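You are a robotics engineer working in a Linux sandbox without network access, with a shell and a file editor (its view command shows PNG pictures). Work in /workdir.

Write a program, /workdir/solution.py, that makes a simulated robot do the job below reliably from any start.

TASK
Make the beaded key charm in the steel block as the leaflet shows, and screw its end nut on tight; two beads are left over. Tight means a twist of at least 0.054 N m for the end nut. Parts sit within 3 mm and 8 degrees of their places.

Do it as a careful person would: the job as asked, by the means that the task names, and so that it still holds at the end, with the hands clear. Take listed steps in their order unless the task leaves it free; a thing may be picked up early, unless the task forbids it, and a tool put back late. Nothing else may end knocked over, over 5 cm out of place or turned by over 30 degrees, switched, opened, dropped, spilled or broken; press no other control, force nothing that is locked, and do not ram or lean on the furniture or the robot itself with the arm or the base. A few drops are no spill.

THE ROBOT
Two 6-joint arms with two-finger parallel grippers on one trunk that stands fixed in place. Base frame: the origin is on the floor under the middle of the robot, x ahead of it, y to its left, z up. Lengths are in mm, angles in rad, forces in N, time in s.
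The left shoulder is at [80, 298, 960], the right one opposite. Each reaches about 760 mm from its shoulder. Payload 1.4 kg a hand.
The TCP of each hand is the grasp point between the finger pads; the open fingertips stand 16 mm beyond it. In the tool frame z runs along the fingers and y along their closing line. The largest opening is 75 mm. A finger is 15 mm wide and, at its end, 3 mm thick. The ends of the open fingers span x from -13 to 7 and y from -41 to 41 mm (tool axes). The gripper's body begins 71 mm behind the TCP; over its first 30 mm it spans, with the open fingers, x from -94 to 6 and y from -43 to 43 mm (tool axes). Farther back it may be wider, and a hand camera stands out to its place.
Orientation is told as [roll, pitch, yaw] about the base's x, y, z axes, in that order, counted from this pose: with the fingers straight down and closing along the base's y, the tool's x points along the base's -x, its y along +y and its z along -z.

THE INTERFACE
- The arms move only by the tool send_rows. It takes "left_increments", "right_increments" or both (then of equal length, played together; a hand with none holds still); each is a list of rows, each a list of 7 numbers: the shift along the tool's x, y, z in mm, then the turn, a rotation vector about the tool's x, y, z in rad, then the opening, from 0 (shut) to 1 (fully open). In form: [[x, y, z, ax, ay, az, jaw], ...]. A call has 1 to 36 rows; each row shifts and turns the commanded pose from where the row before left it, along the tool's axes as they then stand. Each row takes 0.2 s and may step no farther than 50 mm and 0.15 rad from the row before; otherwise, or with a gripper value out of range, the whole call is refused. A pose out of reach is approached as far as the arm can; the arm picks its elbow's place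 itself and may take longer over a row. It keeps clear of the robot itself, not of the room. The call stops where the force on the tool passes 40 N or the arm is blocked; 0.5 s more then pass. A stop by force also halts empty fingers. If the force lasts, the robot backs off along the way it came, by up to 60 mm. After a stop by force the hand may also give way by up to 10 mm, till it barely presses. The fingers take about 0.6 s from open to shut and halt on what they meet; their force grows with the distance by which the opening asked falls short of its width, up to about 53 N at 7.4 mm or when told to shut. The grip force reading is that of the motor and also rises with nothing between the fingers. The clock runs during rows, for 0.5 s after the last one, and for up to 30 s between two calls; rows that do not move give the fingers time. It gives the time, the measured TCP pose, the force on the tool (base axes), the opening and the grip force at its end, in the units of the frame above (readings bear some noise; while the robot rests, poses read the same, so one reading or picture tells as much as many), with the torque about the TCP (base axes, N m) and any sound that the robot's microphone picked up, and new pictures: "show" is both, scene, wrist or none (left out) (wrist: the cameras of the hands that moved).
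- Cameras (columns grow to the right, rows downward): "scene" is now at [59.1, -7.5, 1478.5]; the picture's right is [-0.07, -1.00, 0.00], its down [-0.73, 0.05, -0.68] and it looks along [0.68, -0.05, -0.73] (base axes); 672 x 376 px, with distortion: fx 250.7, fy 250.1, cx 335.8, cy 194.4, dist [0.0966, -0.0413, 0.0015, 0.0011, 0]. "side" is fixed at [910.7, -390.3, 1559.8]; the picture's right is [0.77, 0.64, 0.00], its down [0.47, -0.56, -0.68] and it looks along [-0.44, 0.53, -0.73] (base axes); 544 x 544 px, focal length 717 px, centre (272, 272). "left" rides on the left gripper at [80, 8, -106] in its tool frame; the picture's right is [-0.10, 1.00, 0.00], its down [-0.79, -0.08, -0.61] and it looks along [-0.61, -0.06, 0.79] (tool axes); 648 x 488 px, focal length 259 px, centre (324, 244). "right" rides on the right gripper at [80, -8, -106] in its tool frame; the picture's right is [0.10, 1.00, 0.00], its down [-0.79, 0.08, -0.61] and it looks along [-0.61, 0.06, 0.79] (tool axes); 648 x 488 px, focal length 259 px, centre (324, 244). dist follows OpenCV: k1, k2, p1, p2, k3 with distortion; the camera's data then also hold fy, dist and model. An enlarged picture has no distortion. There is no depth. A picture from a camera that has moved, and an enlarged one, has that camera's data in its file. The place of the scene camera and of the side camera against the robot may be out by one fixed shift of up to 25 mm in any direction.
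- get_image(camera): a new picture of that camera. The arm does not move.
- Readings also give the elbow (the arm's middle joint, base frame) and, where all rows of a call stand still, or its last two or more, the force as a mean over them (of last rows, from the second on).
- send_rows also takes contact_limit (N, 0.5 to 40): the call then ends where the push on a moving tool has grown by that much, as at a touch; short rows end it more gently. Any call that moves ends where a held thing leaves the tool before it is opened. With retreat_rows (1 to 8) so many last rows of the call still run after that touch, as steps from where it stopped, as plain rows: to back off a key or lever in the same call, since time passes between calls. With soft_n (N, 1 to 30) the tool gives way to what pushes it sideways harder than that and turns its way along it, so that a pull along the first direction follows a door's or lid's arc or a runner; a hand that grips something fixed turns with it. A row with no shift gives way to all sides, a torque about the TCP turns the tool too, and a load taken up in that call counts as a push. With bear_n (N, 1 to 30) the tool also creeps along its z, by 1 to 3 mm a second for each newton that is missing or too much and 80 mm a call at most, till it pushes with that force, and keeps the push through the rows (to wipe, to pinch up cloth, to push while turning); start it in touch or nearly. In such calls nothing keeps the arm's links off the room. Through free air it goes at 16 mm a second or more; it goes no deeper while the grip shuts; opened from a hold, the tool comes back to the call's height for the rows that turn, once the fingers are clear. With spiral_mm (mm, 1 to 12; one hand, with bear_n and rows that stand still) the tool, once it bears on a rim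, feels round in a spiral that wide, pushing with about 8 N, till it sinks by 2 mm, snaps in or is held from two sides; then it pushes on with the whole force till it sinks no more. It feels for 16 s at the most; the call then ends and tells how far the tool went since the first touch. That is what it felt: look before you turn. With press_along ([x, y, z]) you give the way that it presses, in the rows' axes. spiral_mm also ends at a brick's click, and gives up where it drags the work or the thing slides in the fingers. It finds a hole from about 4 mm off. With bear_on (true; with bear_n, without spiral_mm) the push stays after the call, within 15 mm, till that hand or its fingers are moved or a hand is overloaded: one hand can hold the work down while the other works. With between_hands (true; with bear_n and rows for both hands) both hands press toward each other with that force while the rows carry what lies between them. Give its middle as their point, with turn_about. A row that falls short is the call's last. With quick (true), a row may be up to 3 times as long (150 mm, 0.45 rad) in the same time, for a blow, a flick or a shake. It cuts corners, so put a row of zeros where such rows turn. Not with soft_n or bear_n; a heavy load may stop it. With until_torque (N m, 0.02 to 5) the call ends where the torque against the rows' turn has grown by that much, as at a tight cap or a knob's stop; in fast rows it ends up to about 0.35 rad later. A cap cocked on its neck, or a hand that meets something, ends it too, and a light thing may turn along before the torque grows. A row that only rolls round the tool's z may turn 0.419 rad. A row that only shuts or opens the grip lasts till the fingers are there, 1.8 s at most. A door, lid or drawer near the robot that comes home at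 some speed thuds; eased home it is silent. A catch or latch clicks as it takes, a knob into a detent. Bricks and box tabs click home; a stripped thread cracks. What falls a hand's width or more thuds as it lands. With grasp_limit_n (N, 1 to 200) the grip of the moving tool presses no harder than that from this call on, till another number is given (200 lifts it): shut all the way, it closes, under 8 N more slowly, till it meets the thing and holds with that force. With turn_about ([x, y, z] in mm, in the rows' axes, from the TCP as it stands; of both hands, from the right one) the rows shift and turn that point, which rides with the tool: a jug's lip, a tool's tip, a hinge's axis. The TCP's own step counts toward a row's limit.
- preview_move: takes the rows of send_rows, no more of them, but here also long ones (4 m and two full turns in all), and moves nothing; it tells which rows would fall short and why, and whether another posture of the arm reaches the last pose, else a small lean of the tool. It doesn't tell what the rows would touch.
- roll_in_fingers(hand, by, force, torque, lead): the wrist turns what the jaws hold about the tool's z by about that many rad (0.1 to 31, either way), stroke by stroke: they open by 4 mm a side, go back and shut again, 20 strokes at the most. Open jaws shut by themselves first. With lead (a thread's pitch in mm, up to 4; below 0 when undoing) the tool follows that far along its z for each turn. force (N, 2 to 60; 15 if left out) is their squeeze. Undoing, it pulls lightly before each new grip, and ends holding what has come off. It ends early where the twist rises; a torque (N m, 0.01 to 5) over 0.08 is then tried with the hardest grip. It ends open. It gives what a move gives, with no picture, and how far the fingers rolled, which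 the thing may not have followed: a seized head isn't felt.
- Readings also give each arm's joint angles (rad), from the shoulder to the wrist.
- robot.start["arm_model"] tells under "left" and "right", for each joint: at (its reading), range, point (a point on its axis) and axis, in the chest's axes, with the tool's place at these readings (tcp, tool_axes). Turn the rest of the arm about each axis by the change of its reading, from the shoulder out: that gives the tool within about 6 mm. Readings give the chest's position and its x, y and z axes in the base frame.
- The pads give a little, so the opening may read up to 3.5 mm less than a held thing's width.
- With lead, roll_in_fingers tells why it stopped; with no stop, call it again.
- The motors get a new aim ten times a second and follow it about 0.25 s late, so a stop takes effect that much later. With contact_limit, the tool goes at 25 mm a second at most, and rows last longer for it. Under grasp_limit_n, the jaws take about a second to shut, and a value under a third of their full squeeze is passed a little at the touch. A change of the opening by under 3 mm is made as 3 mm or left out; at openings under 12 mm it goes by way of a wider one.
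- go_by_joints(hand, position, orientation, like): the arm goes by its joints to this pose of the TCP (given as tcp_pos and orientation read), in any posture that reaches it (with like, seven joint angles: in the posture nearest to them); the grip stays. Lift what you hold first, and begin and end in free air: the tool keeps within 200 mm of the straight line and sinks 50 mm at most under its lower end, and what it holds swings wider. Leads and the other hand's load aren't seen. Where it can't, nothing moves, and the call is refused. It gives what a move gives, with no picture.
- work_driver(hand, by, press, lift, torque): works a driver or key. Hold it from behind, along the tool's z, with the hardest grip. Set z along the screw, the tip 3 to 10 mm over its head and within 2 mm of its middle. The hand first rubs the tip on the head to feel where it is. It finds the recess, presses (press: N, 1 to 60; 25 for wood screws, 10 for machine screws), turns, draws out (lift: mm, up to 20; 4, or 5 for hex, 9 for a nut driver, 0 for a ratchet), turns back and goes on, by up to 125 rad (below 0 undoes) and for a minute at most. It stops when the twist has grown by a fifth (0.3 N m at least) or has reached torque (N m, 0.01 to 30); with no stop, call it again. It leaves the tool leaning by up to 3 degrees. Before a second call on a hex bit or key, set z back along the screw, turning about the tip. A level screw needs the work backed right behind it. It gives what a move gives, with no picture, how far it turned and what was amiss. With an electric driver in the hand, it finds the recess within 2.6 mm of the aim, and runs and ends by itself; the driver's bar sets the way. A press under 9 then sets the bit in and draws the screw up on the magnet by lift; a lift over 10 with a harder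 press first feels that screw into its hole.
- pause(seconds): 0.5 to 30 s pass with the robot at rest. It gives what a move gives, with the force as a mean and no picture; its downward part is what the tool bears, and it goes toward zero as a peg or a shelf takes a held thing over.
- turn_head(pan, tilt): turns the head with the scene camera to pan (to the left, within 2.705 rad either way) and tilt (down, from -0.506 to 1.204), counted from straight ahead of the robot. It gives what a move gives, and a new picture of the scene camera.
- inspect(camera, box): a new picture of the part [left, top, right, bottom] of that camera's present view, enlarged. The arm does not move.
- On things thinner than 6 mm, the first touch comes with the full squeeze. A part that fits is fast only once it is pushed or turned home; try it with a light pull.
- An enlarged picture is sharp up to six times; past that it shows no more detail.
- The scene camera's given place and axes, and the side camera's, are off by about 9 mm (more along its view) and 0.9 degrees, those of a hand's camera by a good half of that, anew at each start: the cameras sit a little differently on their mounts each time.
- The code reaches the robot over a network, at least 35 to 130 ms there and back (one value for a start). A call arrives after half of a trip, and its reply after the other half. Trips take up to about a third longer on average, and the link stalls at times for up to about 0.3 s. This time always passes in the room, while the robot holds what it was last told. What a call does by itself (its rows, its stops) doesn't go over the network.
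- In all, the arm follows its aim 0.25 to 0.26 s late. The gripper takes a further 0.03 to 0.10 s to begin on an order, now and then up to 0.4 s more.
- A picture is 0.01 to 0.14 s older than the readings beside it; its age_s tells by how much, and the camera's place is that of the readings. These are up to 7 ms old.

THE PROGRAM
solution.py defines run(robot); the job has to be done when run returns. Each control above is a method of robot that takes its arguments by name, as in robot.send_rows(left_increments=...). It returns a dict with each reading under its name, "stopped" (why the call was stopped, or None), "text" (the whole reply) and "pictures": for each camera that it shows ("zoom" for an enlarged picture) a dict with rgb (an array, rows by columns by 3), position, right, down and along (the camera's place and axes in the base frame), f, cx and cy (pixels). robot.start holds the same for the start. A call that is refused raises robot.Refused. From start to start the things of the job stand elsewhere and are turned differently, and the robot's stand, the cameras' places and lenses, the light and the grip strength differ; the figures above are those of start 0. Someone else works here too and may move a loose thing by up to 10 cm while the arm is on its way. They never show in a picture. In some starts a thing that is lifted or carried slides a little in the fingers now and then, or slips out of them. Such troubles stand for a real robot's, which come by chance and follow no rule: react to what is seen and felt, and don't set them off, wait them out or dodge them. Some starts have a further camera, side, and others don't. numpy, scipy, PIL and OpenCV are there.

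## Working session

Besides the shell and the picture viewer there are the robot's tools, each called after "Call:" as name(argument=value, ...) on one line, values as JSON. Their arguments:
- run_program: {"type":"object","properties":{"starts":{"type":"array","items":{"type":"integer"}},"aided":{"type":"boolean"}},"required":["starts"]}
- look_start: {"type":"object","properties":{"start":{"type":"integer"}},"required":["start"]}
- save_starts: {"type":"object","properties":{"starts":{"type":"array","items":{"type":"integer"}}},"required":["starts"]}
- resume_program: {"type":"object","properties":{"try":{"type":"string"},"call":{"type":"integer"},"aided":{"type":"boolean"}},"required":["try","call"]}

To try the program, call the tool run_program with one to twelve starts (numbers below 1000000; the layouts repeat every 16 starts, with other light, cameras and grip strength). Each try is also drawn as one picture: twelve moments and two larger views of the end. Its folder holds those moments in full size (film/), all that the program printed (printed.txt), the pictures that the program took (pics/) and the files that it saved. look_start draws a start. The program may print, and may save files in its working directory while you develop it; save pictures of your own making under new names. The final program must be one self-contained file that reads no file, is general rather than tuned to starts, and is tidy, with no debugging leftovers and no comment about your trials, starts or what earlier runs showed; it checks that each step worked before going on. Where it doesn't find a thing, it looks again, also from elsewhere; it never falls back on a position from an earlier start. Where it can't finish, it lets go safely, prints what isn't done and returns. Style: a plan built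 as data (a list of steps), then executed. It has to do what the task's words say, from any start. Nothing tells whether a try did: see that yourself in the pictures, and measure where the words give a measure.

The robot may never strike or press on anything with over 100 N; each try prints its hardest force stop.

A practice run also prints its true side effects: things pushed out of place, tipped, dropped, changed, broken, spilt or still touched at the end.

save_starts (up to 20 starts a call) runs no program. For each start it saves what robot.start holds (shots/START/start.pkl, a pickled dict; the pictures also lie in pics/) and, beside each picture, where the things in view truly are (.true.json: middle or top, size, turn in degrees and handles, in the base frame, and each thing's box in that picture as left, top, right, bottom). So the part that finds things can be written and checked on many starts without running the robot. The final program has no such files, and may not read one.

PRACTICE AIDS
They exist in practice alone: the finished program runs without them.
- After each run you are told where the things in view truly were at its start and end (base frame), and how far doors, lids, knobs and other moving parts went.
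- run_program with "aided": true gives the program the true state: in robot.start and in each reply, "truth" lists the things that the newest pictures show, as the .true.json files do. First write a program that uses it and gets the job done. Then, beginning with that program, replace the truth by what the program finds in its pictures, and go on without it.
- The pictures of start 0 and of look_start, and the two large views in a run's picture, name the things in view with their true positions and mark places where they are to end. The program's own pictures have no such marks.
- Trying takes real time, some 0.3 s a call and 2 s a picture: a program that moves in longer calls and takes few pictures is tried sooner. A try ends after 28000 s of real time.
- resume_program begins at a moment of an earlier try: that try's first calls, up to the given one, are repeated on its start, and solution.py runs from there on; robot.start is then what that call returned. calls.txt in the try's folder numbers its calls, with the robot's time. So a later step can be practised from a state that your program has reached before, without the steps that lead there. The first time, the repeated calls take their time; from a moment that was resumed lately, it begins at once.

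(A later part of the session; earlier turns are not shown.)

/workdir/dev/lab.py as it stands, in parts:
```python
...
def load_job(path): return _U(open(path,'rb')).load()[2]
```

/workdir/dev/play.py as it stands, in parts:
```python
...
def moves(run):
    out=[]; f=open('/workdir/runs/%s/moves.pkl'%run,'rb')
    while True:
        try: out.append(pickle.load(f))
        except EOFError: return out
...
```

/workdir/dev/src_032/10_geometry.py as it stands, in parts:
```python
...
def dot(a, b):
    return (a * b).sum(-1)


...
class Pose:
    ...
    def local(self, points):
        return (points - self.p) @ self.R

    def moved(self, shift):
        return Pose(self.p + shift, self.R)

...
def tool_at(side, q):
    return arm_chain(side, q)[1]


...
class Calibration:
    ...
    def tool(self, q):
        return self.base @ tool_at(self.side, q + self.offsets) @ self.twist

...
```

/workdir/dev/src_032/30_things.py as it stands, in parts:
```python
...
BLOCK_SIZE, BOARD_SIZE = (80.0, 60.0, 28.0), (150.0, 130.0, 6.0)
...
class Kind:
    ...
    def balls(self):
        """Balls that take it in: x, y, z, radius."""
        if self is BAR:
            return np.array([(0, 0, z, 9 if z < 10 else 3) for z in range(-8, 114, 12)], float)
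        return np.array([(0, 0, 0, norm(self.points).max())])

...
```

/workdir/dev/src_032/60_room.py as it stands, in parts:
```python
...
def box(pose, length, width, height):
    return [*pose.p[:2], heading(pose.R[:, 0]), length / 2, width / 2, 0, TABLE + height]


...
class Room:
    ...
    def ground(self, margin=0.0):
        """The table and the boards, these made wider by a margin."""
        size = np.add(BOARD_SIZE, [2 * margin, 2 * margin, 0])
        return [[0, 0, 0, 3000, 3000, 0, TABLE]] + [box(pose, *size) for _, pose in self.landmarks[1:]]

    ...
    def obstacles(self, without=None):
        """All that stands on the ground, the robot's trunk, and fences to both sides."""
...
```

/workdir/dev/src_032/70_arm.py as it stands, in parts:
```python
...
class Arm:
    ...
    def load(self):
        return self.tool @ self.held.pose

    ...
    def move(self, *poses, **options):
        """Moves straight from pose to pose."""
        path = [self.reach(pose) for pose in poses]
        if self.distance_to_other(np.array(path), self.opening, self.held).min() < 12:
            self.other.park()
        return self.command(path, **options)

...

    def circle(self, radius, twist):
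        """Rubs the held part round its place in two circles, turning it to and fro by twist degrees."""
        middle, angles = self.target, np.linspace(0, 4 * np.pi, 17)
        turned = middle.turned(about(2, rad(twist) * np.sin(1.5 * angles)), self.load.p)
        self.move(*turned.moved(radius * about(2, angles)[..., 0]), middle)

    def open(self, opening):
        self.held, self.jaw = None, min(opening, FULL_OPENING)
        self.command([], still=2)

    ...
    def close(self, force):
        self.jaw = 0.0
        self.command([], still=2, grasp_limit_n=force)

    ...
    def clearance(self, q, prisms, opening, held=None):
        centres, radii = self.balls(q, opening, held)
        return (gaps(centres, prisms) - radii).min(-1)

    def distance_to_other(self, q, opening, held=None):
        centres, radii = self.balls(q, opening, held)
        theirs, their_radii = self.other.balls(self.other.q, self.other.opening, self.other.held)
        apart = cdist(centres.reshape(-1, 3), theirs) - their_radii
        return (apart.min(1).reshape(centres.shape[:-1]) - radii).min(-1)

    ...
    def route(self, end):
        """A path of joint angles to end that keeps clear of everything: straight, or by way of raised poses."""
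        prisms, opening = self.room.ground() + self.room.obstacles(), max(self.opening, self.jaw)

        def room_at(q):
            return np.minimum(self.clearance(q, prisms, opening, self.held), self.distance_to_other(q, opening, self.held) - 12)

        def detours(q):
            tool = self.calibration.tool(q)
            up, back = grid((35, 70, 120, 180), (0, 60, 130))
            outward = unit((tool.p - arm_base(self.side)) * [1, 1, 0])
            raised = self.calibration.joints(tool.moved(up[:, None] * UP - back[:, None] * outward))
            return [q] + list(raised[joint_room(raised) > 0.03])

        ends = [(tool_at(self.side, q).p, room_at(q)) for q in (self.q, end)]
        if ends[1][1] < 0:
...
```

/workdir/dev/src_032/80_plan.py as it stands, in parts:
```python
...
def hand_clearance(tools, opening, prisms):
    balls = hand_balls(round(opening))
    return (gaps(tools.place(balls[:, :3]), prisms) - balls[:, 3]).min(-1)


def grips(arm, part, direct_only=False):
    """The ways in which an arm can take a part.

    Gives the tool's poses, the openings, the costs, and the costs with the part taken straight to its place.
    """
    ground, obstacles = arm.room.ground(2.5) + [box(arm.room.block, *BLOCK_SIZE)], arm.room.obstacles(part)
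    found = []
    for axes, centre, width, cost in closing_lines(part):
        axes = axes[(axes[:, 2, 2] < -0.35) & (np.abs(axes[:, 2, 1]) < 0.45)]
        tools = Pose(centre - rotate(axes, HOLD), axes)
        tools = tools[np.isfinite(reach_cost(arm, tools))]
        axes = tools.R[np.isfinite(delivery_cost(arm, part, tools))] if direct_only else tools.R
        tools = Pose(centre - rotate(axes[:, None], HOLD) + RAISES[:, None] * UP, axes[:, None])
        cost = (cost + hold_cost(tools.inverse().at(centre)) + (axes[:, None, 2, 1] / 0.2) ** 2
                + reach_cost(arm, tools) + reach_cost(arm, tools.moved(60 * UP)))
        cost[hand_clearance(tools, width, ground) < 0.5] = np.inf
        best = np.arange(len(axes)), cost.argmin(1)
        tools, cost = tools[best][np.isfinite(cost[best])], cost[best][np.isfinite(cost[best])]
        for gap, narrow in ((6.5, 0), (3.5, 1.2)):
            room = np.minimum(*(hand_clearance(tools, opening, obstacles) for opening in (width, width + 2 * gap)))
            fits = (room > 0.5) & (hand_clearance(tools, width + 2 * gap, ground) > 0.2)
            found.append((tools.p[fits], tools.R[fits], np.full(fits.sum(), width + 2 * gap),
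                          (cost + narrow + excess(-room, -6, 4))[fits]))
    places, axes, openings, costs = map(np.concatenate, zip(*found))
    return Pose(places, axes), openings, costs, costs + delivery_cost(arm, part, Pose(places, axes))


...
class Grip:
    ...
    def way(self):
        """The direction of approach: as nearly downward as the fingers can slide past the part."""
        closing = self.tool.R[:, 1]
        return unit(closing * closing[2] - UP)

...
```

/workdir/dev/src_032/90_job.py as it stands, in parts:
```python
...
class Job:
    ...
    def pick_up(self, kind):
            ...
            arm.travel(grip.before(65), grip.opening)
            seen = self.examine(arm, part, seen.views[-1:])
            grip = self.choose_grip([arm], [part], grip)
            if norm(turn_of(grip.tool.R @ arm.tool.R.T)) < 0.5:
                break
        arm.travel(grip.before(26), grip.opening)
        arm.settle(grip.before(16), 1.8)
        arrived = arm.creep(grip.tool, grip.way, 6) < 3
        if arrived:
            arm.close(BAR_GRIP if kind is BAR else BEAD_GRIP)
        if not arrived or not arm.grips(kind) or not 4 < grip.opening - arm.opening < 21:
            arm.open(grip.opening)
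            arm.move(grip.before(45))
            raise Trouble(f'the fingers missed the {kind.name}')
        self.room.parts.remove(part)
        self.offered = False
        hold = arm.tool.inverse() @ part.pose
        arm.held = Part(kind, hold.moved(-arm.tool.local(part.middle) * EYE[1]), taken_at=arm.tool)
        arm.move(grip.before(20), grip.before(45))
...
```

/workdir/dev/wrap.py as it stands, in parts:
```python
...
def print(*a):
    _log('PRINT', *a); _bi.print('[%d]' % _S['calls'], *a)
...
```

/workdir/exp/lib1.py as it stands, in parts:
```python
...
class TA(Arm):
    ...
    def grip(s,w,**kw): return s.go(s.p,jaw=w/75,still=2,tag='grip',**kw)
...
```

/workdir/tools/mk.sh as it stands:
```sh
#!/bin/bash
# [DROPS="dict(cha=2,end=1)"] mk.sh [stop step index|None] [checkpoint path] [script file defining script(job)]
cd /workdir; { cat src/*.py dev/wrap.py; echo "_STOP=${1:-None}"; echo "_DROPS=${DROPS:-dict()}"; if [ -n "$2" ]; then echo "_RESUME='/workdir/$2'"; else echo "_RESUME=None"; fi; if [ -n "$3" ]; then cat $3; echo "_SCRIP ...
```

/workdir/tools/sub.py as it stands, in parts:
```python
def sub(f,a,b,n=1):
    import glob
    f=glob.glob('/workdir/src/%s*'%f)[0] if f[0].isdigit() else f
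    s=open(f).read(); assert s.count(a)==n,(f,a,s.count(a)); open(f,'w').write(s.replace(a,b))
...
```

```bash
cd /workdir; cat dev/lab.py | head -60; cat > dev/t82.py <<'E'
exec(open('/workdir/dev/lab.py').read())
k,c,job=load_job('runs/032_start82/cp_140.pkl')
import pickle
M=[];f=open('runs/032_start82/moves.pkl','rb')
while True:
    try:M.append(pickle.load(f))
    except EOFError:break
L,R=job.arms
for i,m in enumerate(M):
    if m[1][:2]==['travel','put_down'] and m[0]=='right':
        path=m[3]; 
        print(R.distance_to_other(path,22), R.distance_to_other(m[5][None],22))
        for q in path[-3:]:
            a,ra=R.balls(q,22); b,rb=L.balls(L.q,L.opening)
            D=cdist(a,b)-ra[:,None]-rb; ij=np.unravel_index(D.argmin(),D.shape); print(D.min(), R.calibration.tool(q).local(a[ij[0]]), L.tool.local(b[ij[1]]))
        print(L.tool.p-L.read.p, R.calibration.tool(path[-1]).p-tool_at('right',path[-1]).p)
        break
E
python dev/t82.py
```

```text
# offline workbench: loads all src parts
import glob,pickle,json,sys,time,os
for _f in sorted(glob.glob('/workdir/src/*.py')): exec(compile(open(_f).read(),_f,'exec'),globals())
np.set_printoptions(precision=2,suppress=True,linewidth=170)
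from PIL import Image
def loadpic(path):
    d=json.load(open(path.replace('.png','.json'))); d['rgb']=np.array(Image.open(path).convert('RGB')); return d
def draw(view,items,zoom=1,label=''):
    im=cv2.resize(np.clip(view.rgb*(0.6+0.4*view.free[...,None]),0,255).astype(np.uint8),None,fx=zoom,fy=zoom,interpolation=cv2.INTER_CUBIC)
    for it in items:
        shape,pose=it[:2]; col=it[2] if len(it)>2 else (0,255,0)
        e,uv,n=shape.edges(view,pose)
        for p,s in zip((uv+.5)*zoom-.5,e.sided): cv2.circle(im,tuple(np.round(p*16).astype(int).tolist()),8,(255,0,255) if s else col,-1,cv2.LINE_AA,4)
    for k,l in enumerate(label.split('\n')): cv2.putText(im,l,(2,11+12*k),0,.38,(255,255,0),1,cv2.LINE_AA)
    return im
def sheet(ims,cols,out='/workdir/view/a.png'):
    h=max(i.shape[0] for i in ims);w=max(i.shape[1] for i in ims); M=np.zeros((h*((len(ims)+cols-1)//cols),w*cols,3),np.uint8)
    for k,i in enumerate(ims): M[k//cols*h:k//cols*h+i.shape[0],k%cols*w:k%cols*w+i.shape[1]]=i
    Image.fromarray(M).save(out)
def pose_of(r,h):
    o=r[h+'_orientation']; return Pose(r[h+'_tcp_pos'],about(2,o[2])@about(1,o[1])@about(0,o[0])@DOWNWARD)
def hand_view(p,cal,q):
    v=View.of(p,cal.camera(q)); v.free[205:,120:550]=0; return v
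def calibrate(D,verbose=False):
    t0=time.time(); hp=D['head']; given=camera_pose(hp[0]); v=View.of(hp[0],given)
    L=find_landmarks(v,np.array([500,20,740.])); S=[Sighting(None,None,given,[l[2] for l in L])]
    lm,head,_,_=adjust(S,[l[:2] for l in L],{})
    for p in hp[1:]: S.append(Sighting(None,None,given,fit_landmarks(View.of(p,given.nudged(head)),lm,(5,3,2))[0]))
    lm,head,_,_=adjust(S,lm,{}); arms={}
    if verbose: print('head only',lm[0][1].p,head[:3],np.degrees(head[3:]))
    for h in SIDES:
        R=[(r,p) for hh,r,p in D['cal'] if hh==h]; arms[h]=Calibration(h,find_eye([p for r,p in R],pose_of(R[0][0],h).inverse()@camera_pose(R[0][1])))
    Q=[(h,joints_for(h,pose_of(r,h)),p) for h,r,p in D['cal']]
    R=[register(hand_view(p,arms[h],q),lm) for h,q,p in Q]
    lm,head,arms,g=adjust(S+[Sighting(h,q,None,m[0]) for (h,q,p),m in zip(Q,R)],lm,arms)
    if verbose: print(' reg',np.array([m[1].sum()/80 for m in R]),'\n ba ',g[len(S):],'%.1f'%(time.time()-t0))
    R=[fit_landmarks(hand_view(p,arms[h],q),lm,(4,2.5,1.5)) for h,q,p in Q]
    SS=S+[Sighting(h,q,None,m[0]) for (h,q,p),m in zip(Q,R)]
    lm,head,arms,g=adjust(SS,lm,arms)
    if verbose: print(' ba2',g[len(S):],g[:len(S)],'%.1f'%(time.time()-t0))
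    return lm,head,arms,SS
def head_sets():
    """(start, pictures, truth) of every head survey on disk"""
    T0=pickle.load(open('/workdir/dev/truth.pkl','rb')); out=[]
    for f in sorted(glob.glob('/workdir/runs/02[01]_*/data.pkl')):
        D=pickle.load(open(f,'rb')); k=int(f.split('start')[1].split('/')[0]); out.append((k,D['head'],list({(t['name'],tuple(t['centre'])):t for t in D['truth']+T0[k%16]}.values())))
    for f in sorted(glob.glob('/workdir/runs/007_*/log.pkl')):
        k=int(f.split('start')[1].split('/')[0]); L=pickle.load(open(f,'rb'))
        out.append((k,[p for e in L for n,p in e.get('pics',[]) if n=='zoom' and p['rgb'].shape[1]==672],T0[k]))
    return out
_KINDS={k.name:k for k in CHARM+LEFT_OVER}
class _U(pickle.Unpickler):
    def persistent_load(s,i): return None if i[0]=='robot' else _KINDS[i[1]] if i[0]=='kind' else globals()[i[1]]
def load_obs(path):
    V,shape,guesses,reach,a,k=_U(open(path,'rb')).load(); views=[]
    for png,pose,f,c,free in V:
        rgb=cv2.imdecode(png,1).astype(np.float32); views.append(View(rgb,pose,f,c,np.unpackbits(free)[:rgb.shape[0]*rgb.shape[1]].reshape(rgb.shape[:2]).astype(np.float32)))
    return views,shape.shape if isinstance(shape,Kind) else shape,guesses,reach,a,k
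def obs_files(run,call=None,key=''):
    return sorted(glob.glob('/workdir/runs/%s/obs/%s*%s.pkl'%(run,'%03d_'%call if call is not None else '',key)),key=lambda f:int(os.path.basename(f).split('_')[1]))Traceback (most recent call last):
  File "/workdir/dev/t82.py", line 2, in <module>
    k,c,job=load_job('runs/032_start82/cp_140.pkl')
    ^^^^^^^
TypeError: cannot unpack non-iterable Job object
```

```bash
cd /workdir; sed -i 's/k,c,job=/job=/' dev/t82.py; python dev/t82.py; tail -5 dev/lab.py
```

```text
[91.19 79.62 70.27 60.25 51.7  42.7  34.73 27.75 22.72] [44.44]
34.73016765704834 [-80.  40. -88.] [-17. -22.   3.]
27.752808704423153 [-80.  40. -88.] [-17. -22.   3.]
22.72263989999672 [-80.  40. -88.] [-17. -22.   3.]
[-0.36  4.06  1.01] [0.57 3.76 1.63]
        rgb=cv2.imdecode(png,1).astype(np.float32); views.append(View(rgb,pose,f,c,np.unpackbits(free)[:rgb.shape[0]*rgb.shape[1]].reshape(rgb.shape[:2]).astype(np.float32)))
    return views,shape.shape if isinstance(shape,Kind) else shape,guesses,reach,a,k
def obs_files(run,call=None,key=''):
    return sorted(glob.glob('/workdir/runs/%s/obs/%s*%s.pkl'%(run,'%03d_'%call if call is not None else '',key)),key=lambda f:int(os.path.basename(f).split('_')[1]))
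def load_job(path): return _U(open(path,'rb')).load()[2]
```

```bash
cd /workdir; for s in 80 81 82 83 84 85 86 87 88 89 90 91; do echo "== $s"; awk '/STEP screw/{f=1} f' runs/032_start$s/log.txt | grep -E "turn_nut|STOPPED|nut \[" | awk '/STOPPED/{s=1;next} /to sink/{printf "[sink %s] ", $NF; next} {n++; if(n%2==1){match($0,/yl -?[0-9]+/); printf "%s%s/%s ", (s?"*":""), substr($0,RSTART+3,RLENGTH-3), $NF}; s=0} END{print ""}'; done; grep -h STOPPED runs/032_start80/log.txt | cut -c1-250
```

```text
== 80
[sink 4.5] -85/0.00 -85/0.07 -85/0.06 -85/0.14 -85/0.04 -85/0.01 -85/0.13 -85/0.03 -85/0.07 -85/0.07 -85/0.08 -85/0.10 -85/0.06 -85/0.03 -85/0.05 -85/0.05 -85/0.12 *-29/0.06 *15/-0.05 [sink 0.8] 
== 81
[sink 5.0] -30/0.12 -30/0.08 -30/0.07 -30/0.09 -30/0.07 -30/0.08 -30/0.10 -30/0.01 -30/0.06 -30/0.10 -30/0.12 -30/0.07 -29/0.10 -29/0.08 -30/0.09 -30/0.12 -29/0.11 *-27/0.07 *62/0.03 [sink 0.8] 
== 82
[sink 4.8] -85/0.10 -85/0.05 -85/0.06 -85/0.08 -85/0.04 -85/0.09 -85/0.08 -85/0.02 -85/0.04 -85/0.02 -85/0.05 -85/0.06 -85/0.04 -85/0.13 -85/0.07 -85/0.11 -85/0.09 -85/-0.01 -84/0.21 *15/0.04 *17/-0.08 [sink 0.6] 
== 83
[sink 4.5] -100/0.03 -100/0.04 -100/0.09 -100/0.10 -100/0.06 -100/0.03 -100/0.07 -100/0.05 -100/0.07 -100/0.09 -100/0.09 -100/0.07 -100/0.06 -100/0.05 -100/0.09 -100/0.03 -100/0.03 *-76/0.02 *14/-0.05 [sink 0.4] 
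== 84
[sink 4.5] -95/0.07 -95/0.09 -95/0.05 -95/0.08 -95/0.07 -95/0.08 -95/0.07 -95/0.10 -95/0.11 -95/0.08 -95/0.08 -95/0.04 -95/0.06 -95/0.07 -95/0.10 -95/0.07 -95/0.09 *-78/-0.01 *13/0.04 [sink 0.8] 
== 85
[sink 4.7] -85/0.07 -85/0.13 -85/0.13 -85/-0.06 -85/0.11 -85/0.13 -85/0.03 -85/0.08 -85/0.05 -85/0.07 -85/0.05 -85/0.07 -85/0.12 -85/0.07 -85/0.08 -85/0.10 -85/0.13 -85/-0.02 *3/-0.01 *3/-0.12 [sink 0.5] 
== 86
[sink 4.8] -90/0.08 -90/0.08 -90/0.08 -90/-0.01 -90/-0.03 -90/0.08 -90/0.04 -90/0.05 -90/-0.04 -90/-0.01 -90/0.00 -90/0.05 -90/0.04 -90/0.06 -90/0.06 -90/0.10 -90/-0.08 *-76/-0.02 *14/0.04 [sink 0.7] 
== 87
[sink 4.6] -95/0.11 -95/0.11 -95/0.09 -95/0.07 -95/0.05 -95/0.12 -95/0.04 -94/0.09 -95/0.11 -95/0.09 -95/0.12 -95/0.11 -95/0.07 -95/0.09 -95/0.15 -95/0.09 -95/0.13 *-91/-0.04 *-1/-0.12 [sink 0.5] 
== 88
[sink 4.8] -85/0.09 -85/0.08 -85/0.06 -85/0.00 -85/0.10 -85/0.05 -85/0.04 -85/0.08 -85/0.10 -85/0.08 -85/0.07 -85/0.00 -85/0.01 -85/0.10 -85/0.01 -85/0.07 -85/0.10 *-58/-0.05 *32/0.08 [sink 0.6] 
== 89
[sink 4.6] -90/0.09 -90/0.05 -90/0.02 -90/-0.07 -90/-0.02 -90/0.10 -90/0.10 -90/0.09 -90/-0.03 -90/0.13 -90/0.07 -90/-0.01 -90/-0.07 -90/-0.01 -90/0.03 -90/0.01 -90/0.04 -89/0.20 *11/-0.02 *11/0.08 [sink 0.6] 
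== 90
[sink 4.3] -95/0.03 -95/0.05 -95/0.09 -95/0.08 -95/0.06 -95/0.08 -95/0.09 -95/0.07 -95/0.09 -95/0.08 -95/0.05 -95/0.04 -95/0.08 -95/0.04 -95/0.09 -95/0.08 -95/0.06 *-48/0.02 *-3/-0.02 [sink 0.3] 
== 91
[sink 4.7] -80/0.11 -80/0.04 -80/0.06 -80/0.09 -80/0.11 -80/0.07 -80/-0.02 -80/0.03 -80/0.05 -80/0.09 -80/0.06 -80/0.10 -79/0.09 -80/0.07 -80/0.08 -80/0.07 -80/0.06 *-46/-0.04 *36/-0.13 [sink 0.7] 
 452   662 STOPPED stopped in row 11 (left hand): the torque grew by the amount asked; the commanded pose is now the measured one
 457   670 STOPPED stopped in row 5 (left hand): the torque grew by the amount asked; the commanded pose is now the measured one
```

```bash
cd /workdir; cat tools/sub.py; cat > dev/e1.py <<'E'
exec(open('tools/sub.py').read())
sub('70', """        prisms, opening = self.room.ground() + self.room.obstacles(), max(self.opening, self.jaw)

        def room_at(q):
            return np.minimum(self.clearance(q, prisms, opening, self.held), self.distance_to_other(q, opening, self.held) - 12)
""", """        prisms, opening = self.room.ground() + self.room.obstacles(), max(self.opening, self.jaw)
        berth = 12 if self.other.held else 45

        def room_at(q):
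            return np.minimum(self.clearance(q, prisms, opening, self.held), self.distance_to_other(q, opening, self.held) - berth)
""")
sub('80', """    ground, obstacles = arm.room.ground(2.5) + [box(arm.room.block, *BLOCK_SIZE)], arm.room.obstacles(part)
""", """    ground, obstacles = arm.room.ground(2.5) + [box(arm.room.block, *BLOCK_SIZE)], arm.room.obstacles(part)
    wider_ground = arm.room.ground(8)
""")
sub('80', """        for gap, narrow in ((6.5, 0), (3.5, 1.2)):
""", """        cost += 0.8 * (hand_clearance(tools, width + 6, wider_ground) < 0)
        for gap, narrow in ((6.5, 0), (3.5, 1.2)):
""")
sub('70', """    def circle(self, radius, twist):""", """    def ease(self, way):
        \"\"\"Stops pressing along the way.\"\"\"
        lag = dot(self.target.p - self.tool.p, way)
        if lag > 3:
            self.move(self.target.moved(-lag * way), still=0)

    def circle(self, radius, twist):""")
sub('90', """        if arrived:
            arm.close(""", """        if arrived:
            arm.ease(grip.way)
            arm.close(""")
E
python dev/e1.py; DROPS="dict(cha=1,bra=1,red=1,whi=1,end=1)" tools/mk.sh; timeout 300 python dev/plan_test.py 2 | tail -15
```

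```text
def sub(f,a,b,n=1):
    import glob
    f=glob.glob('/workdir/src/%s*'%f)[0] if f[0].isdigit() else f
    s=open(f).read(); assert s.count(a)==n,(f,a,s.count(a)); open(f,'w').write(s.replace(a,b))
def between(f,a,b,new):
    import glob
    f=glob.glob('/workdir/src/%s*'%f)[0] if f[0].isdigit() else f
    s=open(f).read(); assert s.count(a)==1,(f,a,s.count(a)); i=s.index(a); j=s.index(b,i+1) if b else len(s); open(f,'w').write(s[:i]+new+s[j:])
2 cha/3 r c2.0 l48 z44 o17 >60,45(0.0) 0.3s | bra/0 l c2.9 l38 z14 o29 >-64,38(0.0) 0.2s | bir/0 l c1.6 l37 z11 o34 >-60,37(0.0) 0.2s | tea/49 r c2.2 l4 z11 o36 >60,52(0.0) 0.0s | whi/0 l c2.8 l38 z14 o38 >-65,38(0.0) 0.2s | red/180 l c2.2 l45 z12 o32 >-68,45(0.0) 0.1s | wal/0 l c1.6 l45 z11 o29 >-59,45(0.0) 0.2s | bra/51 r c3.7 l-6 z15 o29 >60,45(0.0) 0.0s | end/180 r c6.7 l-38 z14 o29 >-176,142(inf) 2.5s
   stroke [((119.99999999999999), (50.0), (30.00000000000017)), ((105.0), (50.0), (85.00000000000011))]
```

Call:
run_program(starts=[49,52,62,75,92,93,94,95], aided=true)

```text
start 49: the program ran to its end; ended at 1097 s after 766 calls; force stops 0; side effects: charm end on the floor; picture: runs/033_start49/film.png
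truly, at the start (base frame, mm): charm bar middle [581.0, -176.0, 810.0], turned -95.0 degrees; brass spacer bead middle [605.0, 148.0, 751.0], turned -98.0 degrees; round birch bead middle [556.0, 187.0, 755.0], turned 19.0 degrees; teal faceted bead middle [517.0, -158.0, 754.0], turned -95.0 degrees; white disc bead middle [506.0, 135.0, 750.0], turned -143.0 degrees; round red bead middle [616.0, 203.0, 754.0], turned -13.0 degrees; walnut barrel bead middle [468.0, 233.0, 750.0], turned -50.0 degrees; brass spacer bead middle [508.0, -262.0, 751.0], turned -95.0 degrees; end nut middle [552.0, -281.0, 753.0], turned 150.0 degrees; yellow faceted bead middle [512.0, -212.0, 753.0], turned -95.0 degrees; slotted steel block middle [562.0, -32.0, 754.0], turned -90.0 degrees; bar board middle [542.0, -213.0, 748.0], turned -95.0 degrees; round blue bead middle [607.0, 96.0, 754.0], turned -97.0 degrees; bead board middle [579.0, 152.0, 743.0], turned -97.0 degrees
truly, at the end (base frame, mm): charm bar middle [562.0, -32.0, 817.0], turned 90.0 degrees; brass spacer bead middle [562.0, -32.0, 776.0], turned 164.0 degrees; round birch bead middle [562.0, -31.0, 790.0], turned -42.0 degrees; teal faceted bead middle [563.0, -32.0, 807.0], turned -130.0 degrees; white disc bead middle [562.0, -32.0, 821.0], turned -146.0 degrees; round red bead middle [563.0, -32.0, 835.0], turned 6.0 degrees; walnut barrel bead middle [562.0, -32.0, 852.0], turned -23.0 degrees; brass spacer bead middle [562.0, -32.0, 867.0], turned -114.0 degrees; end nut middle [220.0, 93.0, 7.0], turned -173.0 degrees; yellow faceted bead middle [512.0, -212.0, 753.0], turned -94.0 degrees
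[47] stand the bar in the block: the charm bar has slipped from the fingers
[140] thread the brass spacer bead: the brass spacer bead has slipped from the fingers
[294] thread the white disc bead: the white disc bead has slipped from the fingers
[358] thread the round red bead: the round red bead has slipped from the fingers
[458] thread the brass spacer bead: the brass spacer bead had to be pushed into the open
[521] start the end nut: the end nut has slipped from the fingers
[538] start the end nut: the end nut is not where it was seen
[554] start the end nut: the end nut is not where it was seen
[587] start the end nut: the end nut is not to be found
[602] start the end nut: the end nut is not where it was seen
[618] start the end nut: the end nut is not where it was seen
[651] start the end nut: the end nut is not to be found
[666] start the end nut: the end nut is not where it was seen
[682] start the end nut: the end nut is not where it was seen
[717] start the end nut: the end nut is not where it was seen
[750] start the end nut: the end nut is not to be found
[765] start the end nut: the end nut is not where it was seen
[766] Not done: start the end nut; screw the end nut tight; take the hands away

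start 52: the program ran to its end; ended at 212 s after 117 calls; force stops 0; side effects: charm bar is still touched; picture: runs/033_start52/film.png
truly, at the start (base frame, mm): charm bar middle [477.0, -122.0, 810.0], turned -90.0 degrees; brass spacer bead middle [516.0, 182.0, 745.0], turned 172.0 degrees; round birch bead middle [423.0, 179.0, 755.0], turned -106.0 degrees; teal faceted bead middle [398.0, -120.0, 754.0], turned 43.0 degrees; white disc bead middle [419.0, 111.0, 745.0], turned 126.0 degrees; round red bead middle [560.0, 282.0, 748.0], turned 59.0 degrees; walnut barrel bead middle [414.0, 241.0, 756.0], turned 95.0 degrees; brass spacer bead middle [368.0, -246.0, 745.0], turned 5.0 degrees; end nut middle [522.0, -168.0, 747.0], turned -87.0 degrees; yellow faceted bead middle [412.0, -164.0, 753.0], turned -90.0 degrees; bar board middle [442.0, -162.0, 748.0], turned -90.0 degrees; slotted steel block middle [462.0, 18.0, 754.0], turned -90.0 degrees; bead board middle [429.0, 207.0, 743.0], turned -87.0 degrees; round blue bead middle [467.0, 157.0, 754.0], turned -87.0 degrees; leaflet middle [720.0, 15.0, 873.0], turned -81.0 degrees
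truly, at the end (base frame, mm): charm bar middle [465.0, 17.0, 847.0], turned 74.0 degrees; brass spacer bead middle [516.0, 182.0, 745.0], turned 172.0 degrees; round birch bead middle [423.0, 179.0, 755.0], turned -106.0 degrees; teal faceted bead middle [397.0, -120.0, 754.0], turned 43.0 degrees; white disc bead middle [419.0, 111.0, 745.0], turned 126.0 degrees; round red bead middle [560.0, 282.0, 748.0], turned 59.0 degrees; walnut barrel bead middle [414.0, 241.0, 756.0], turned 95.0 degrees; end nut middle [522.0, -168.0, 747.0], turned -87.0 degrees; slotted steel block middle [462.0, 18.0, 754.0], turned -90.0 degrees; round blue bead middle [467.0, 157.0, 754.0], turned -87.0 degrees; bead board middle [429.0, 207.0, 743.0], turned -87.0 degrees; bar board middle [441.0, -162.0, 748.0], turned -90.0 degrees; yellow faceted bead middle [411.0, -164.0, 753.0], turned -90.0 degrees; leaflet middle [720.0, 15.0, 873.0], turned -81.0 degrees; yellow t-shirt middle [804.0, 423.0, 762.0], its own corners (two of the hem, then the upper outer ends) [[753.0, 400.0, 743.0], [808.0, 429.0, 742.0], [836.0, 361.0, 741.0], [760.0, 538.0, 741.0]], the middle of its top edge [849.0, 458.0, 742.0], 22% lying open
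[47] stand the bar in the block: the charm bar has slipped from the fingers
[95] stand the bar in the block: the left arm did not get there: it fell short
[96] stand the bar in the block: the right arm did not get there: it fell short
[97] stand the bar in the block: the right arm did not get there: it fell short
[98] stand the bar in the block: the right arm did not get there: it fell short
[99] stand the bar in the block: the right arm did not get there: it fell short
[100] stand the bar in the block: the right arm did not get there: it fell short
[101] stand the bar in the block: the right arm did not get there: it fell short
[102] stand the bar in the block: the right arm did not get there: it fell short
[103] stand the bar in the block: the right arm did not get there: it fell short
[104] stand the bar in the block: the right arm did not get there: it fell short
[105] stand the bar in the block: the right arm did not get there: it fell short
[106] let go: the right arm did not get there: it fell short
[107] let go: the right arm did not get there: it fell short
[108] let go: the right arm did not get there: it fell short
[109] let go: the right arm did not get there: it fell short
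[110] let go: the right arm did not get there: it fell short
[111] let go: the right arm did not get there: it fell short
[112] let go: the right arm did not get there: it fell short
[113] let go: the right arm did not get there: it fell short
[114] let go: the right arm did not get there: it fell short
[115] let go: the right arm did not get there: it fell short
[116] let go: the right arm did not get there: it fell short
[117] let go: the right arm did not get there: it fell short
[117] Not done: stand the bar in the block; thread the brass spacer bead; thread the round birch bead; thread the teal faceted bead; thread the white disc bead; thread the round red bead; thread the walnut barrel bead; thread the brass spacer bead; start the end nut; screw the end nut tight; take the hands away

start 62: the program ran to its end; ended at 1210 s after 731 calls; force stops 0; side effects: none; picture: runs/033_start62/film.png
truly, at the start (base frame, mm): charm bar middle [593.0, -121.0, 810.0], turned -95.0 degrees; brass spacer bead middle [559.0, 206.0, 751.0], turned -89.0 degrees; round birch bead middle [469.0, 183.0, 755.0], turned 18.0 degrees; teal faceted bead middle [505.0, -60.0, 750.0], turned 162.0 degrees; white disc bead middle [515.0, 155.0, 751.0], turned 68.0 degrees; round red bead middle [569.0, 313.0, 748.0], turned -110.0 degrees; walnut barrel bead middle [492.0, 257.0, 756.0], turned -89.0 degrees; brass spacer bead middle [521.0, -207.0, 751.0], turned -95.0 degrees; end nut middle [559.0, -233.0, 753.0], turned 160.0 degrees; bead board middle [523.0, 205.0, 743.0], turned -89.0 degrees; yellow faceted bead middle [525.0, -158.0, 753.0], turned -95.0 degrees
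truly, at the end (base frame, mm): charm bar middle [562.0, 18.0, 817.0], turned 88.0 degrees; brass spacer bead middle [561.0, 18.0, 867.0], turned 44.0 degrees; round birch bead middle [562.0, 18.0, 790.0], turned -31.0 degrees; teal faceted bead middle [562.0, 18.0, 807.0], turned -77.0 degrees; white disc bead middle [561.0, 18.0, 821.0], turned -111.0 degrees; round red bead middle [561.0, 18.0, 835.0], turned -64.0 degrees; walnut barrel bead middle [561.0, 18.0, 852.0], turned -136.0 degrees; brass spacer bead middle [562.0, 18.0, 776.0], turned 41.0 degrees; end nut middle [562.0, 18.0, 881.0], turned 59.0 degrees; bead board middle [523.0, 205.0, 743.0], turned -89.0 degrees
[47] stand the bar in the block: the charm bar has slipped from the fingers
[133] thread the brass spacer bead: the brass spacer bead has slipped from the fingers
[289] thread the white disc bead: the white disc bead has slipped from the fingers
[352] thread the round red bead: the round red bead has slipped from the fingers
[433] thread the walnut barrel bead: the left arm cannot reach there
[542] start the end nut: the end nut has slipped from the fingers
[731] The charm is made and its nut is tight.

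start 75: the program ran to its end; ended at 1166 s after 813 calls; force stops 0; side effects: none; picture: runs/033_start75/film.png
truly, at the start (base frame, mm): charm bar middle [577.0, -22.0, 810.0], turned -90.0 degrees; brass spacer bead middle [531.0, 315.0, 751.0], turned 45.0 degrees; round birch bead middle [463.0, 341.0, 755.0], turned -171.0 degrees; teal faceted bead middle [505.0, 24.0, 750.0], turned -150.0 degrees; white disc bead middle [506.0, 221.0, 750.0], turned 136.0 degrees; round red bead middle [549.0, 408.0, 748.0], turned -2.0 degrees; walnut barrel bead middle [464.0, 385.0, 750.0], turned -43.0 degrees; brass spacer bead middle [491.0, -100.0, 751.0], turned -64.0 degrees; end nut middle [527.0, -110.0, 753.0], turned 161.0 degrees; bead board middle [525.0, 302.0, 743.0], turned -87.0 degrees; round blue bead middle [564.0, 251.0, 754.0], turned -87.0 degrees; slotted steel block middle [562.0, 118.0, 754.0], turned -90.0 degrees; yellow faceted bead middle [512.0, -64.0, 753.0], turned -90.0 degrees; bar board middle [542.0, -62.0, 748.0], turned -90.0 degrees
truly, at the end (base frame, mm): charm bar middle [562.0, 118.0, 817.0], turned 90.0 degrees; brass spacer bead middle [562.0, 117.0, 867.0], turned 40.0 degrees; round birch bead middle [562.0, 118.0, 790.0], turned 129.0 degrees; teal faceted bead middle [561.0, 118.0, 807.0], turned 155.0 degrees; white disc bead middle [561.0, 118.0, 821.0], turned 169.0 degrees; round red bead middle [562.0, 118.0, 835.0], turned 2.0 degrees; walnut barrel bead middle [562.0, 118.0, 852.0], turned 174.0 degrees; brass spacer bead middle [562.0, 118.0, 776.0], turned -97.0 degrees; end nut middle [355.0, 35.0, 747.0], turned -64.0 degrees; bead board middle [526.0, 302.0, 743.0],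 turned -87.0 degrees
[49] stand the bar in the block: the charm bar has slipped from the fingers
[131] thread the brass spacer bead: the brass spacer bead has slipped from the fingers
[275] thread the white disc bead: the white disc bead has slipped from the fingers
[346] thread the round red bead: the round red bead has slipped from the fingers
[485] start the end nut: the end nut has slipped from the fingers
[503] start the end nut: the end nut is not where it was seen
[519] start the end nut: the end nut is not where it was seen
[552] start the end nut: the left hand finds no free view
[584] start the end nut: the left hand finds no free view
[616] start the end nut: the left hand finds no free view
[648] start the end nut: the left hand finds no free view
[680] start the end nut: the left hand finds no free view
[712] start the end nut: the left hand finds no free view
[744] start the end nut: the left hand finds no free view
[776] start the end nut: the left hand finds no free view
[812] start the end nut: the left hand finds no free view
[813] Not done: start the end nut; screw the end nut tight; take the hands away

start 92: the program ran to its end; ended at 1261 s after 818 calls; force stops 0; side effects: none; picture: runs/033_start92/film.png
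truly, at the start (base frame, mm): charm bar middle [527.0, -72.0, 810.0], turned -90.0 degrees; brass spacer bead middle [543.0, 230.0, 751.0], turned -128.0 degrees; round birch bead middle [469.0, 240.0, 755.0], turned -81.0 degrees; teal faceted bead middle [409.0, -96.0, 750.0], turned -84.0 degrees; white disc bead middle [487.0, 167.0, 749.0], turned -48.0 degrees; round red bead middle [585.0, 300.0, 748.0], turned 165.0 degrees; walnut barrel bead middle [487.0, 336.0, 750.0], turned 161.0 degrees; brass spacer bead middle [417.0, -173.0, 748.0], turned 93.0 degrees; end nut middle [572.0, -196.0, 747.0], turned -70.0 degrees; bead board middle [492.0, 248.0, 743.0], turned -90.0 degrees; round blue bead middle [528.0, 196.0, 754.0], turned -90.0 degrees; slotted steel block middle [512.0, 68.0, 754.0], turned -90.0 degrees; yellow faceted bead middle [462.0, -114.0, 753.0], turned -90.0 degrees; bar board middle [492.0, -112.0, 748.0], turned -90.0 degrees
truly, at the end (base frame, mm): charm bar middle [390.0, -310.0, 752.0], turned 176.0 degrees; brass spacer bead middle [380.0, -345.0, 753.0], turned -13.0 degrees; round birch bead middle [384.0, -332.0, 752.0], turned 167.0 degrees; teal faceted bead middle [389.0, -315.0, 751.0], turned -10.0 degrees; white disc bead middle [393.0, -301.0, 752.0], turned -14.0 degrees; round red bead middle [396.0, -288.0, 750.0], turned -25.0 degrees; walnut barrel bead middle [401.0, -271.0, 749.0], turned -14.0 degrees; brass spacer bead middle [406.0, -257.0, 748.0], turned 174.0 degrees; end nut middle [409.0, -244.0, 748.0], turned -20.0 degrees; bead board middle [492.0, 248.0, 743.0], turned -90.0 degrees; yellow faceted bead middle [461.0, -111.0, 753.0], turned -91.0 degrees; round blue bead middle [528.0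, 196.0, 754.0], turned -90.0 degrees
[47] stand the bar in the block: the charm bar has slipped from the fingers
[104] stand the bar in the block: the charm bar lies wrongly in the fingers
[150] thread the brass spacer bead: the brass spacer bead has slipped from the fingers
[300] thread the white disc bead: the white disc bead has slipped from the fingers
[366] thread the round red bead: the round red bead has slipped from the fingers
[501] start the end nut: the end nut has slipped from the fingers
[553] start the end nut: the right arm cannot reach there
[597] start the end nut: the rod is not made out from both hands
[635] start the end nut: the rod is not made out from both hands
[648] start the end nut: the rod is not made out from both hands
[686] start the end nut: the rod is not made out from both hands
[700] start the end nut: the rod is not made out from both hands
[733] start the end nut: the fingers missed the end nut
[748] start the end nut: the end nut is not where it was seen
[783] start the end nut: the rod is not made out from both hands
[797] start the end nut: the end nut is not made out from both hands
[817] start the end nut: the end nut is not where it was seen
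[818] Not done: start the end nut; screw the end nut tight; take the hands away

start 93: the program ran to its end; ended at 1139 s after 658 calls; force stops 0; side effects: none; picture: runs/033_start93/film.png
truly, at the start (base frame, mm): charm bar middle [477.0, -22.0, 810.0], turned -90.0 degrees; brass spacer bead middle [520.0, 330.0, 751.0], turned -72.0 degrees; round birch bead middle [459.0, 312.0, 755.0], turned -112.0 degrees; teal faceted bead middle [387.0, 9.0, 754.0], turned -91.0 degrees; white disc bead middle [440.0, 221.0, 750.0], turned -152.0 degrees; round red bead middle [534.0, 416.0, 748.0], turned 45.0 degrees; walnut barrel bead middle [405.0, 396.0, 748.0], turned 174.0 degrees; brass spacer bead middle [396.0, -151.0, 745.0], turned 172.0 degrees; end nut middle [514.0, -142.0, 747.0], turned 154.0 degrees; bead board middle [457.0, 301.0, 743.0], turned -92.0 degrees; round blue bead middle [492.0, 248.0, 754.0], turned -92.0 degrees; slotted steel block middle [462.0, 118.0, 754.0], turned -90.0 degrees; yellow faceted bead middle [412.0, -64.0, 753.0], turned -90.0 degrees; bar board middle [442.0, -62.0, 748.0], turned -90.0 degrees; leaflet middle [686.0, 97.0, 873.0], turned -79.0 degrees
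truly, at the end (base frame, mm): charm bar middle [462.0, 118.0, 817.0], turned -92.0 degrees; brass spacer bead middle [461.0, 118.0, 776.0], turned -52.0 degrees; round birch bead middle [462.0, 117.0, 790.0], turned 171.0 degrees; teal faceted bead middle [462.0, 118.0, 807.0], turned -64.0 degrees; white disc bead middle [462.0, 118.0, 821.0], turned 133.0 degrees; round red bead middle [462.0, 117.0, 835.0], turned -100.0 degrees; walnut barrel bead middle [462.0, 118.0, 852.0], turned -10.0 degrees; brass spacer bead middle [462.0, 118.0, 867.0], turned 104.0 degrees; end nut middle [462.0, 118.0, 881.0], turned 163.0 degrees; bead board middle [458.0, 301.0, 743.0], turned -92.0 degrees; round blue bead middle [492.0, 248.0, 754.0], turned -92.0 degrees; yellow faceted bead middle [411.0, -65.0, 753.0], turned -90.0 degrees; bar board middle [441.0, -63.0, 748.0], turned -90.0 degrees
[47] stand the bar in the block: the charm bar has slipped from the fingers
[110] thread the brass spacer bead: the brass spacer bead has slipped from the fingers
[250] thread the white disc bead: the white disc bead has slipped from the fingers
[318] thread the round red bead: the round red bead has slipped from the fingers
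[474] start the end nut: the end nut has slipped from the fingers
[658] The charm is made and its nut is tight.

start 94: the program ran to its end; ended at 1086 s after 694 calls; force stops 0; side effects: none; picture: runs/033_start94/film.png
truly, at the start (base frame, mm): charm bar middle [593.0, -121.0, 810.0], turned -95.0 degrees; brass spacer bead middle [559.0, 206.0, 751.0], turned -89.0 degrees; round birch bead middle [469.0, 183.0, 755.0], turned 18.0 degrees; teal faceted bead middle [505.0, -60.0, 750.0], turned 162.0 degrees; white disc bead middle [515.0, 155.0, 751.0], turned 68.0 degrees; round red bead middle [569.0, 313.0, 748.0], turned -110.0 degrees; walnut barrel bead middle [492.0, 257.0, 756.0], turned -89.0 degrees; brass spacer bead middle [521.0, -207.0, 751.0], turned -95.0 degrees; end nut middle [559.0, -233.0, 753.0], turned 160.0 degrees; bead board middle [523.0, 205.0, 743.0], turned -89.0 degrees; round blue bead middle [560.0, 154.0, 754.0], turned -89.0 degrees; slotted steel block middle [562.0, 18.0, 754.0], turned -90.0 degrees; yellow faceted bead middle [525.0, -158.0, 753.0], turned -95.0 degrees
truly, at the end (base frame, mm): charm bar middle [562.0, 18.0, 817.0], turned 88.0 degrees; brass spacer bead middle [562.0, 18.0, 776.0], turned 137.0 degrees; round birch bead middle [563.0, 18.0, 790.0], turned -26.0 degrees; teal faceted bead middle [563.0, 18.0, 807.0], turned -141.0 degrees; white disc bead middle [562.0, 18.0, 821.0], turned -32.0 degrees; round red bead middle [562.0, 18.0, 835.0], turned 100.0 degrees; walnut barrel bead middle [562.0, 18.0, 852.0], turned -52.0 degrees; brass spacer bead middle [562.0, 18.0, 867.0], turned -160.0 degrees; end nut middle [562.0, 18.0, 881.0], turned -54.0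 degrees; bead board middle [523.0, 205.0, 743.0], turned -89.0 degrees
[47] stand the bar in the block: the charm bar has slipped from the fingers
[153] thread the brass spacer bead: the brass spacer bead has slipped from the fingers
[310] thread the white disc bead: the white disc bead is not where it was seen
[333] thread the white disc bead: the white disc bead has slipped from the fingers
[360] thread the round red bead: the round red bead has slipped from the fingers
[523] start the end nut: the end nut has slipped from the fingers
[694] The charm is made and its nut is tight.

start 95: the program ran to its end; ended at 1007 s after 624 calls; force stops 0; side effects: none; picture: runs/033_start95/film.png
truly, at the start (base frame, mm): charm bar middle [505.0, -169.0, 810.0], turned -92.0 degrees; brass spacer bead middle [452.0, 143.0, 751.0], turned 166.0 degrees; round birch bead middle [409.0, 130.0, 755.0], turned 74.0 degrees; teal faceted bead middle [366.0, -172.0, 748.0], turned 11.0 degrees; white disc bead middle [432.0, 81.0, 751.0], turned 135.0 degrees; round red bead middle [548.0, 245.0, 748.0], turned -33.0 degrees; walnut barrel bead middle [412.0, 200.0, 756.0], turned -90.0 degrees; brass spacer bead middle [436.0, -258.0, 751.0], turned -92.0 degrees; end nut middle [374.0, -280.0, 747.0], turned 166.0 degrees; bead board middle [442.0, 148.0, 743.0], turned -90.0 degrees; round blue bead middle [478.0, 96.0, 754.0], turned -90.0 degrees; slotted steel block middle [462.0, -32.0, 754.0], turned -90.0 degrees; yellow faceted bead middle [438.0, -208.0, 753.0], turned -92.0 degrees; bar board middle [468.0, -207.0, 748.0], turned -92.0 degrees; leaflet middle [696.0, -57.0, 873.0], turned -104.0 degrees
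truly, at the end (base frame, mm): charm bar middle [462.0, -32.0, 817.0], turned -92.0 degrees; brass spacer bead middle [462.0, -32.0, 776.0], turned -160.0 degrees; round birch bead middle [462.0, -32.0, 790.0], turned 4.0 degrees; teal faceted bead middle [462.0, -32.0, 807.0], turned -33.0 degrees; white disc bead middle [462.0, -32.0, 821.0], turned 124.0 degrees; round red bead middle [462.0, -32.0, 835.0], turned -113.0 degrees; walnut barrel bead middle [461.0, -32.0, 852.0], turned -83.0 degrees; brass spacer bead middle [461.0, -32.0, 867.0], turned 111.0 degrees; end nut middle [462.0, -32.0, 881.0], turned 87.0 degrees; yellow faceted bead middle [437.0, -209.0, 753.0], turned -92.0 degrees; bar board middle [467.0, -208.0, 748.0], turned -92.0 degrees; bead board middle [442.0, 148.0, 743.0], turned -90.0 degrees
[48] stand the bar in the block: the charm bar has slipped from the fingers
[131] thread the brass spacer bead: the brass spacer bead has slipped from the fingers
[197] thread the teal faceted bead: the hands do not agree on the place for the teal faceted bead
[252] thread the white disc bead: the white disc bead has slipped from the fingers
[313] thread the round red bead: the round red bead has slipped from the fingers
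[344] thread the round red bead: the hands do not agree on the place for the round red bead
[420] thread the brass spacer bead: the hands do not agree on the place for the brass spacer bead
[464] start the end nut: the end nut has slipped from the fingers
[624] The charm is made and its nut is tight.
```

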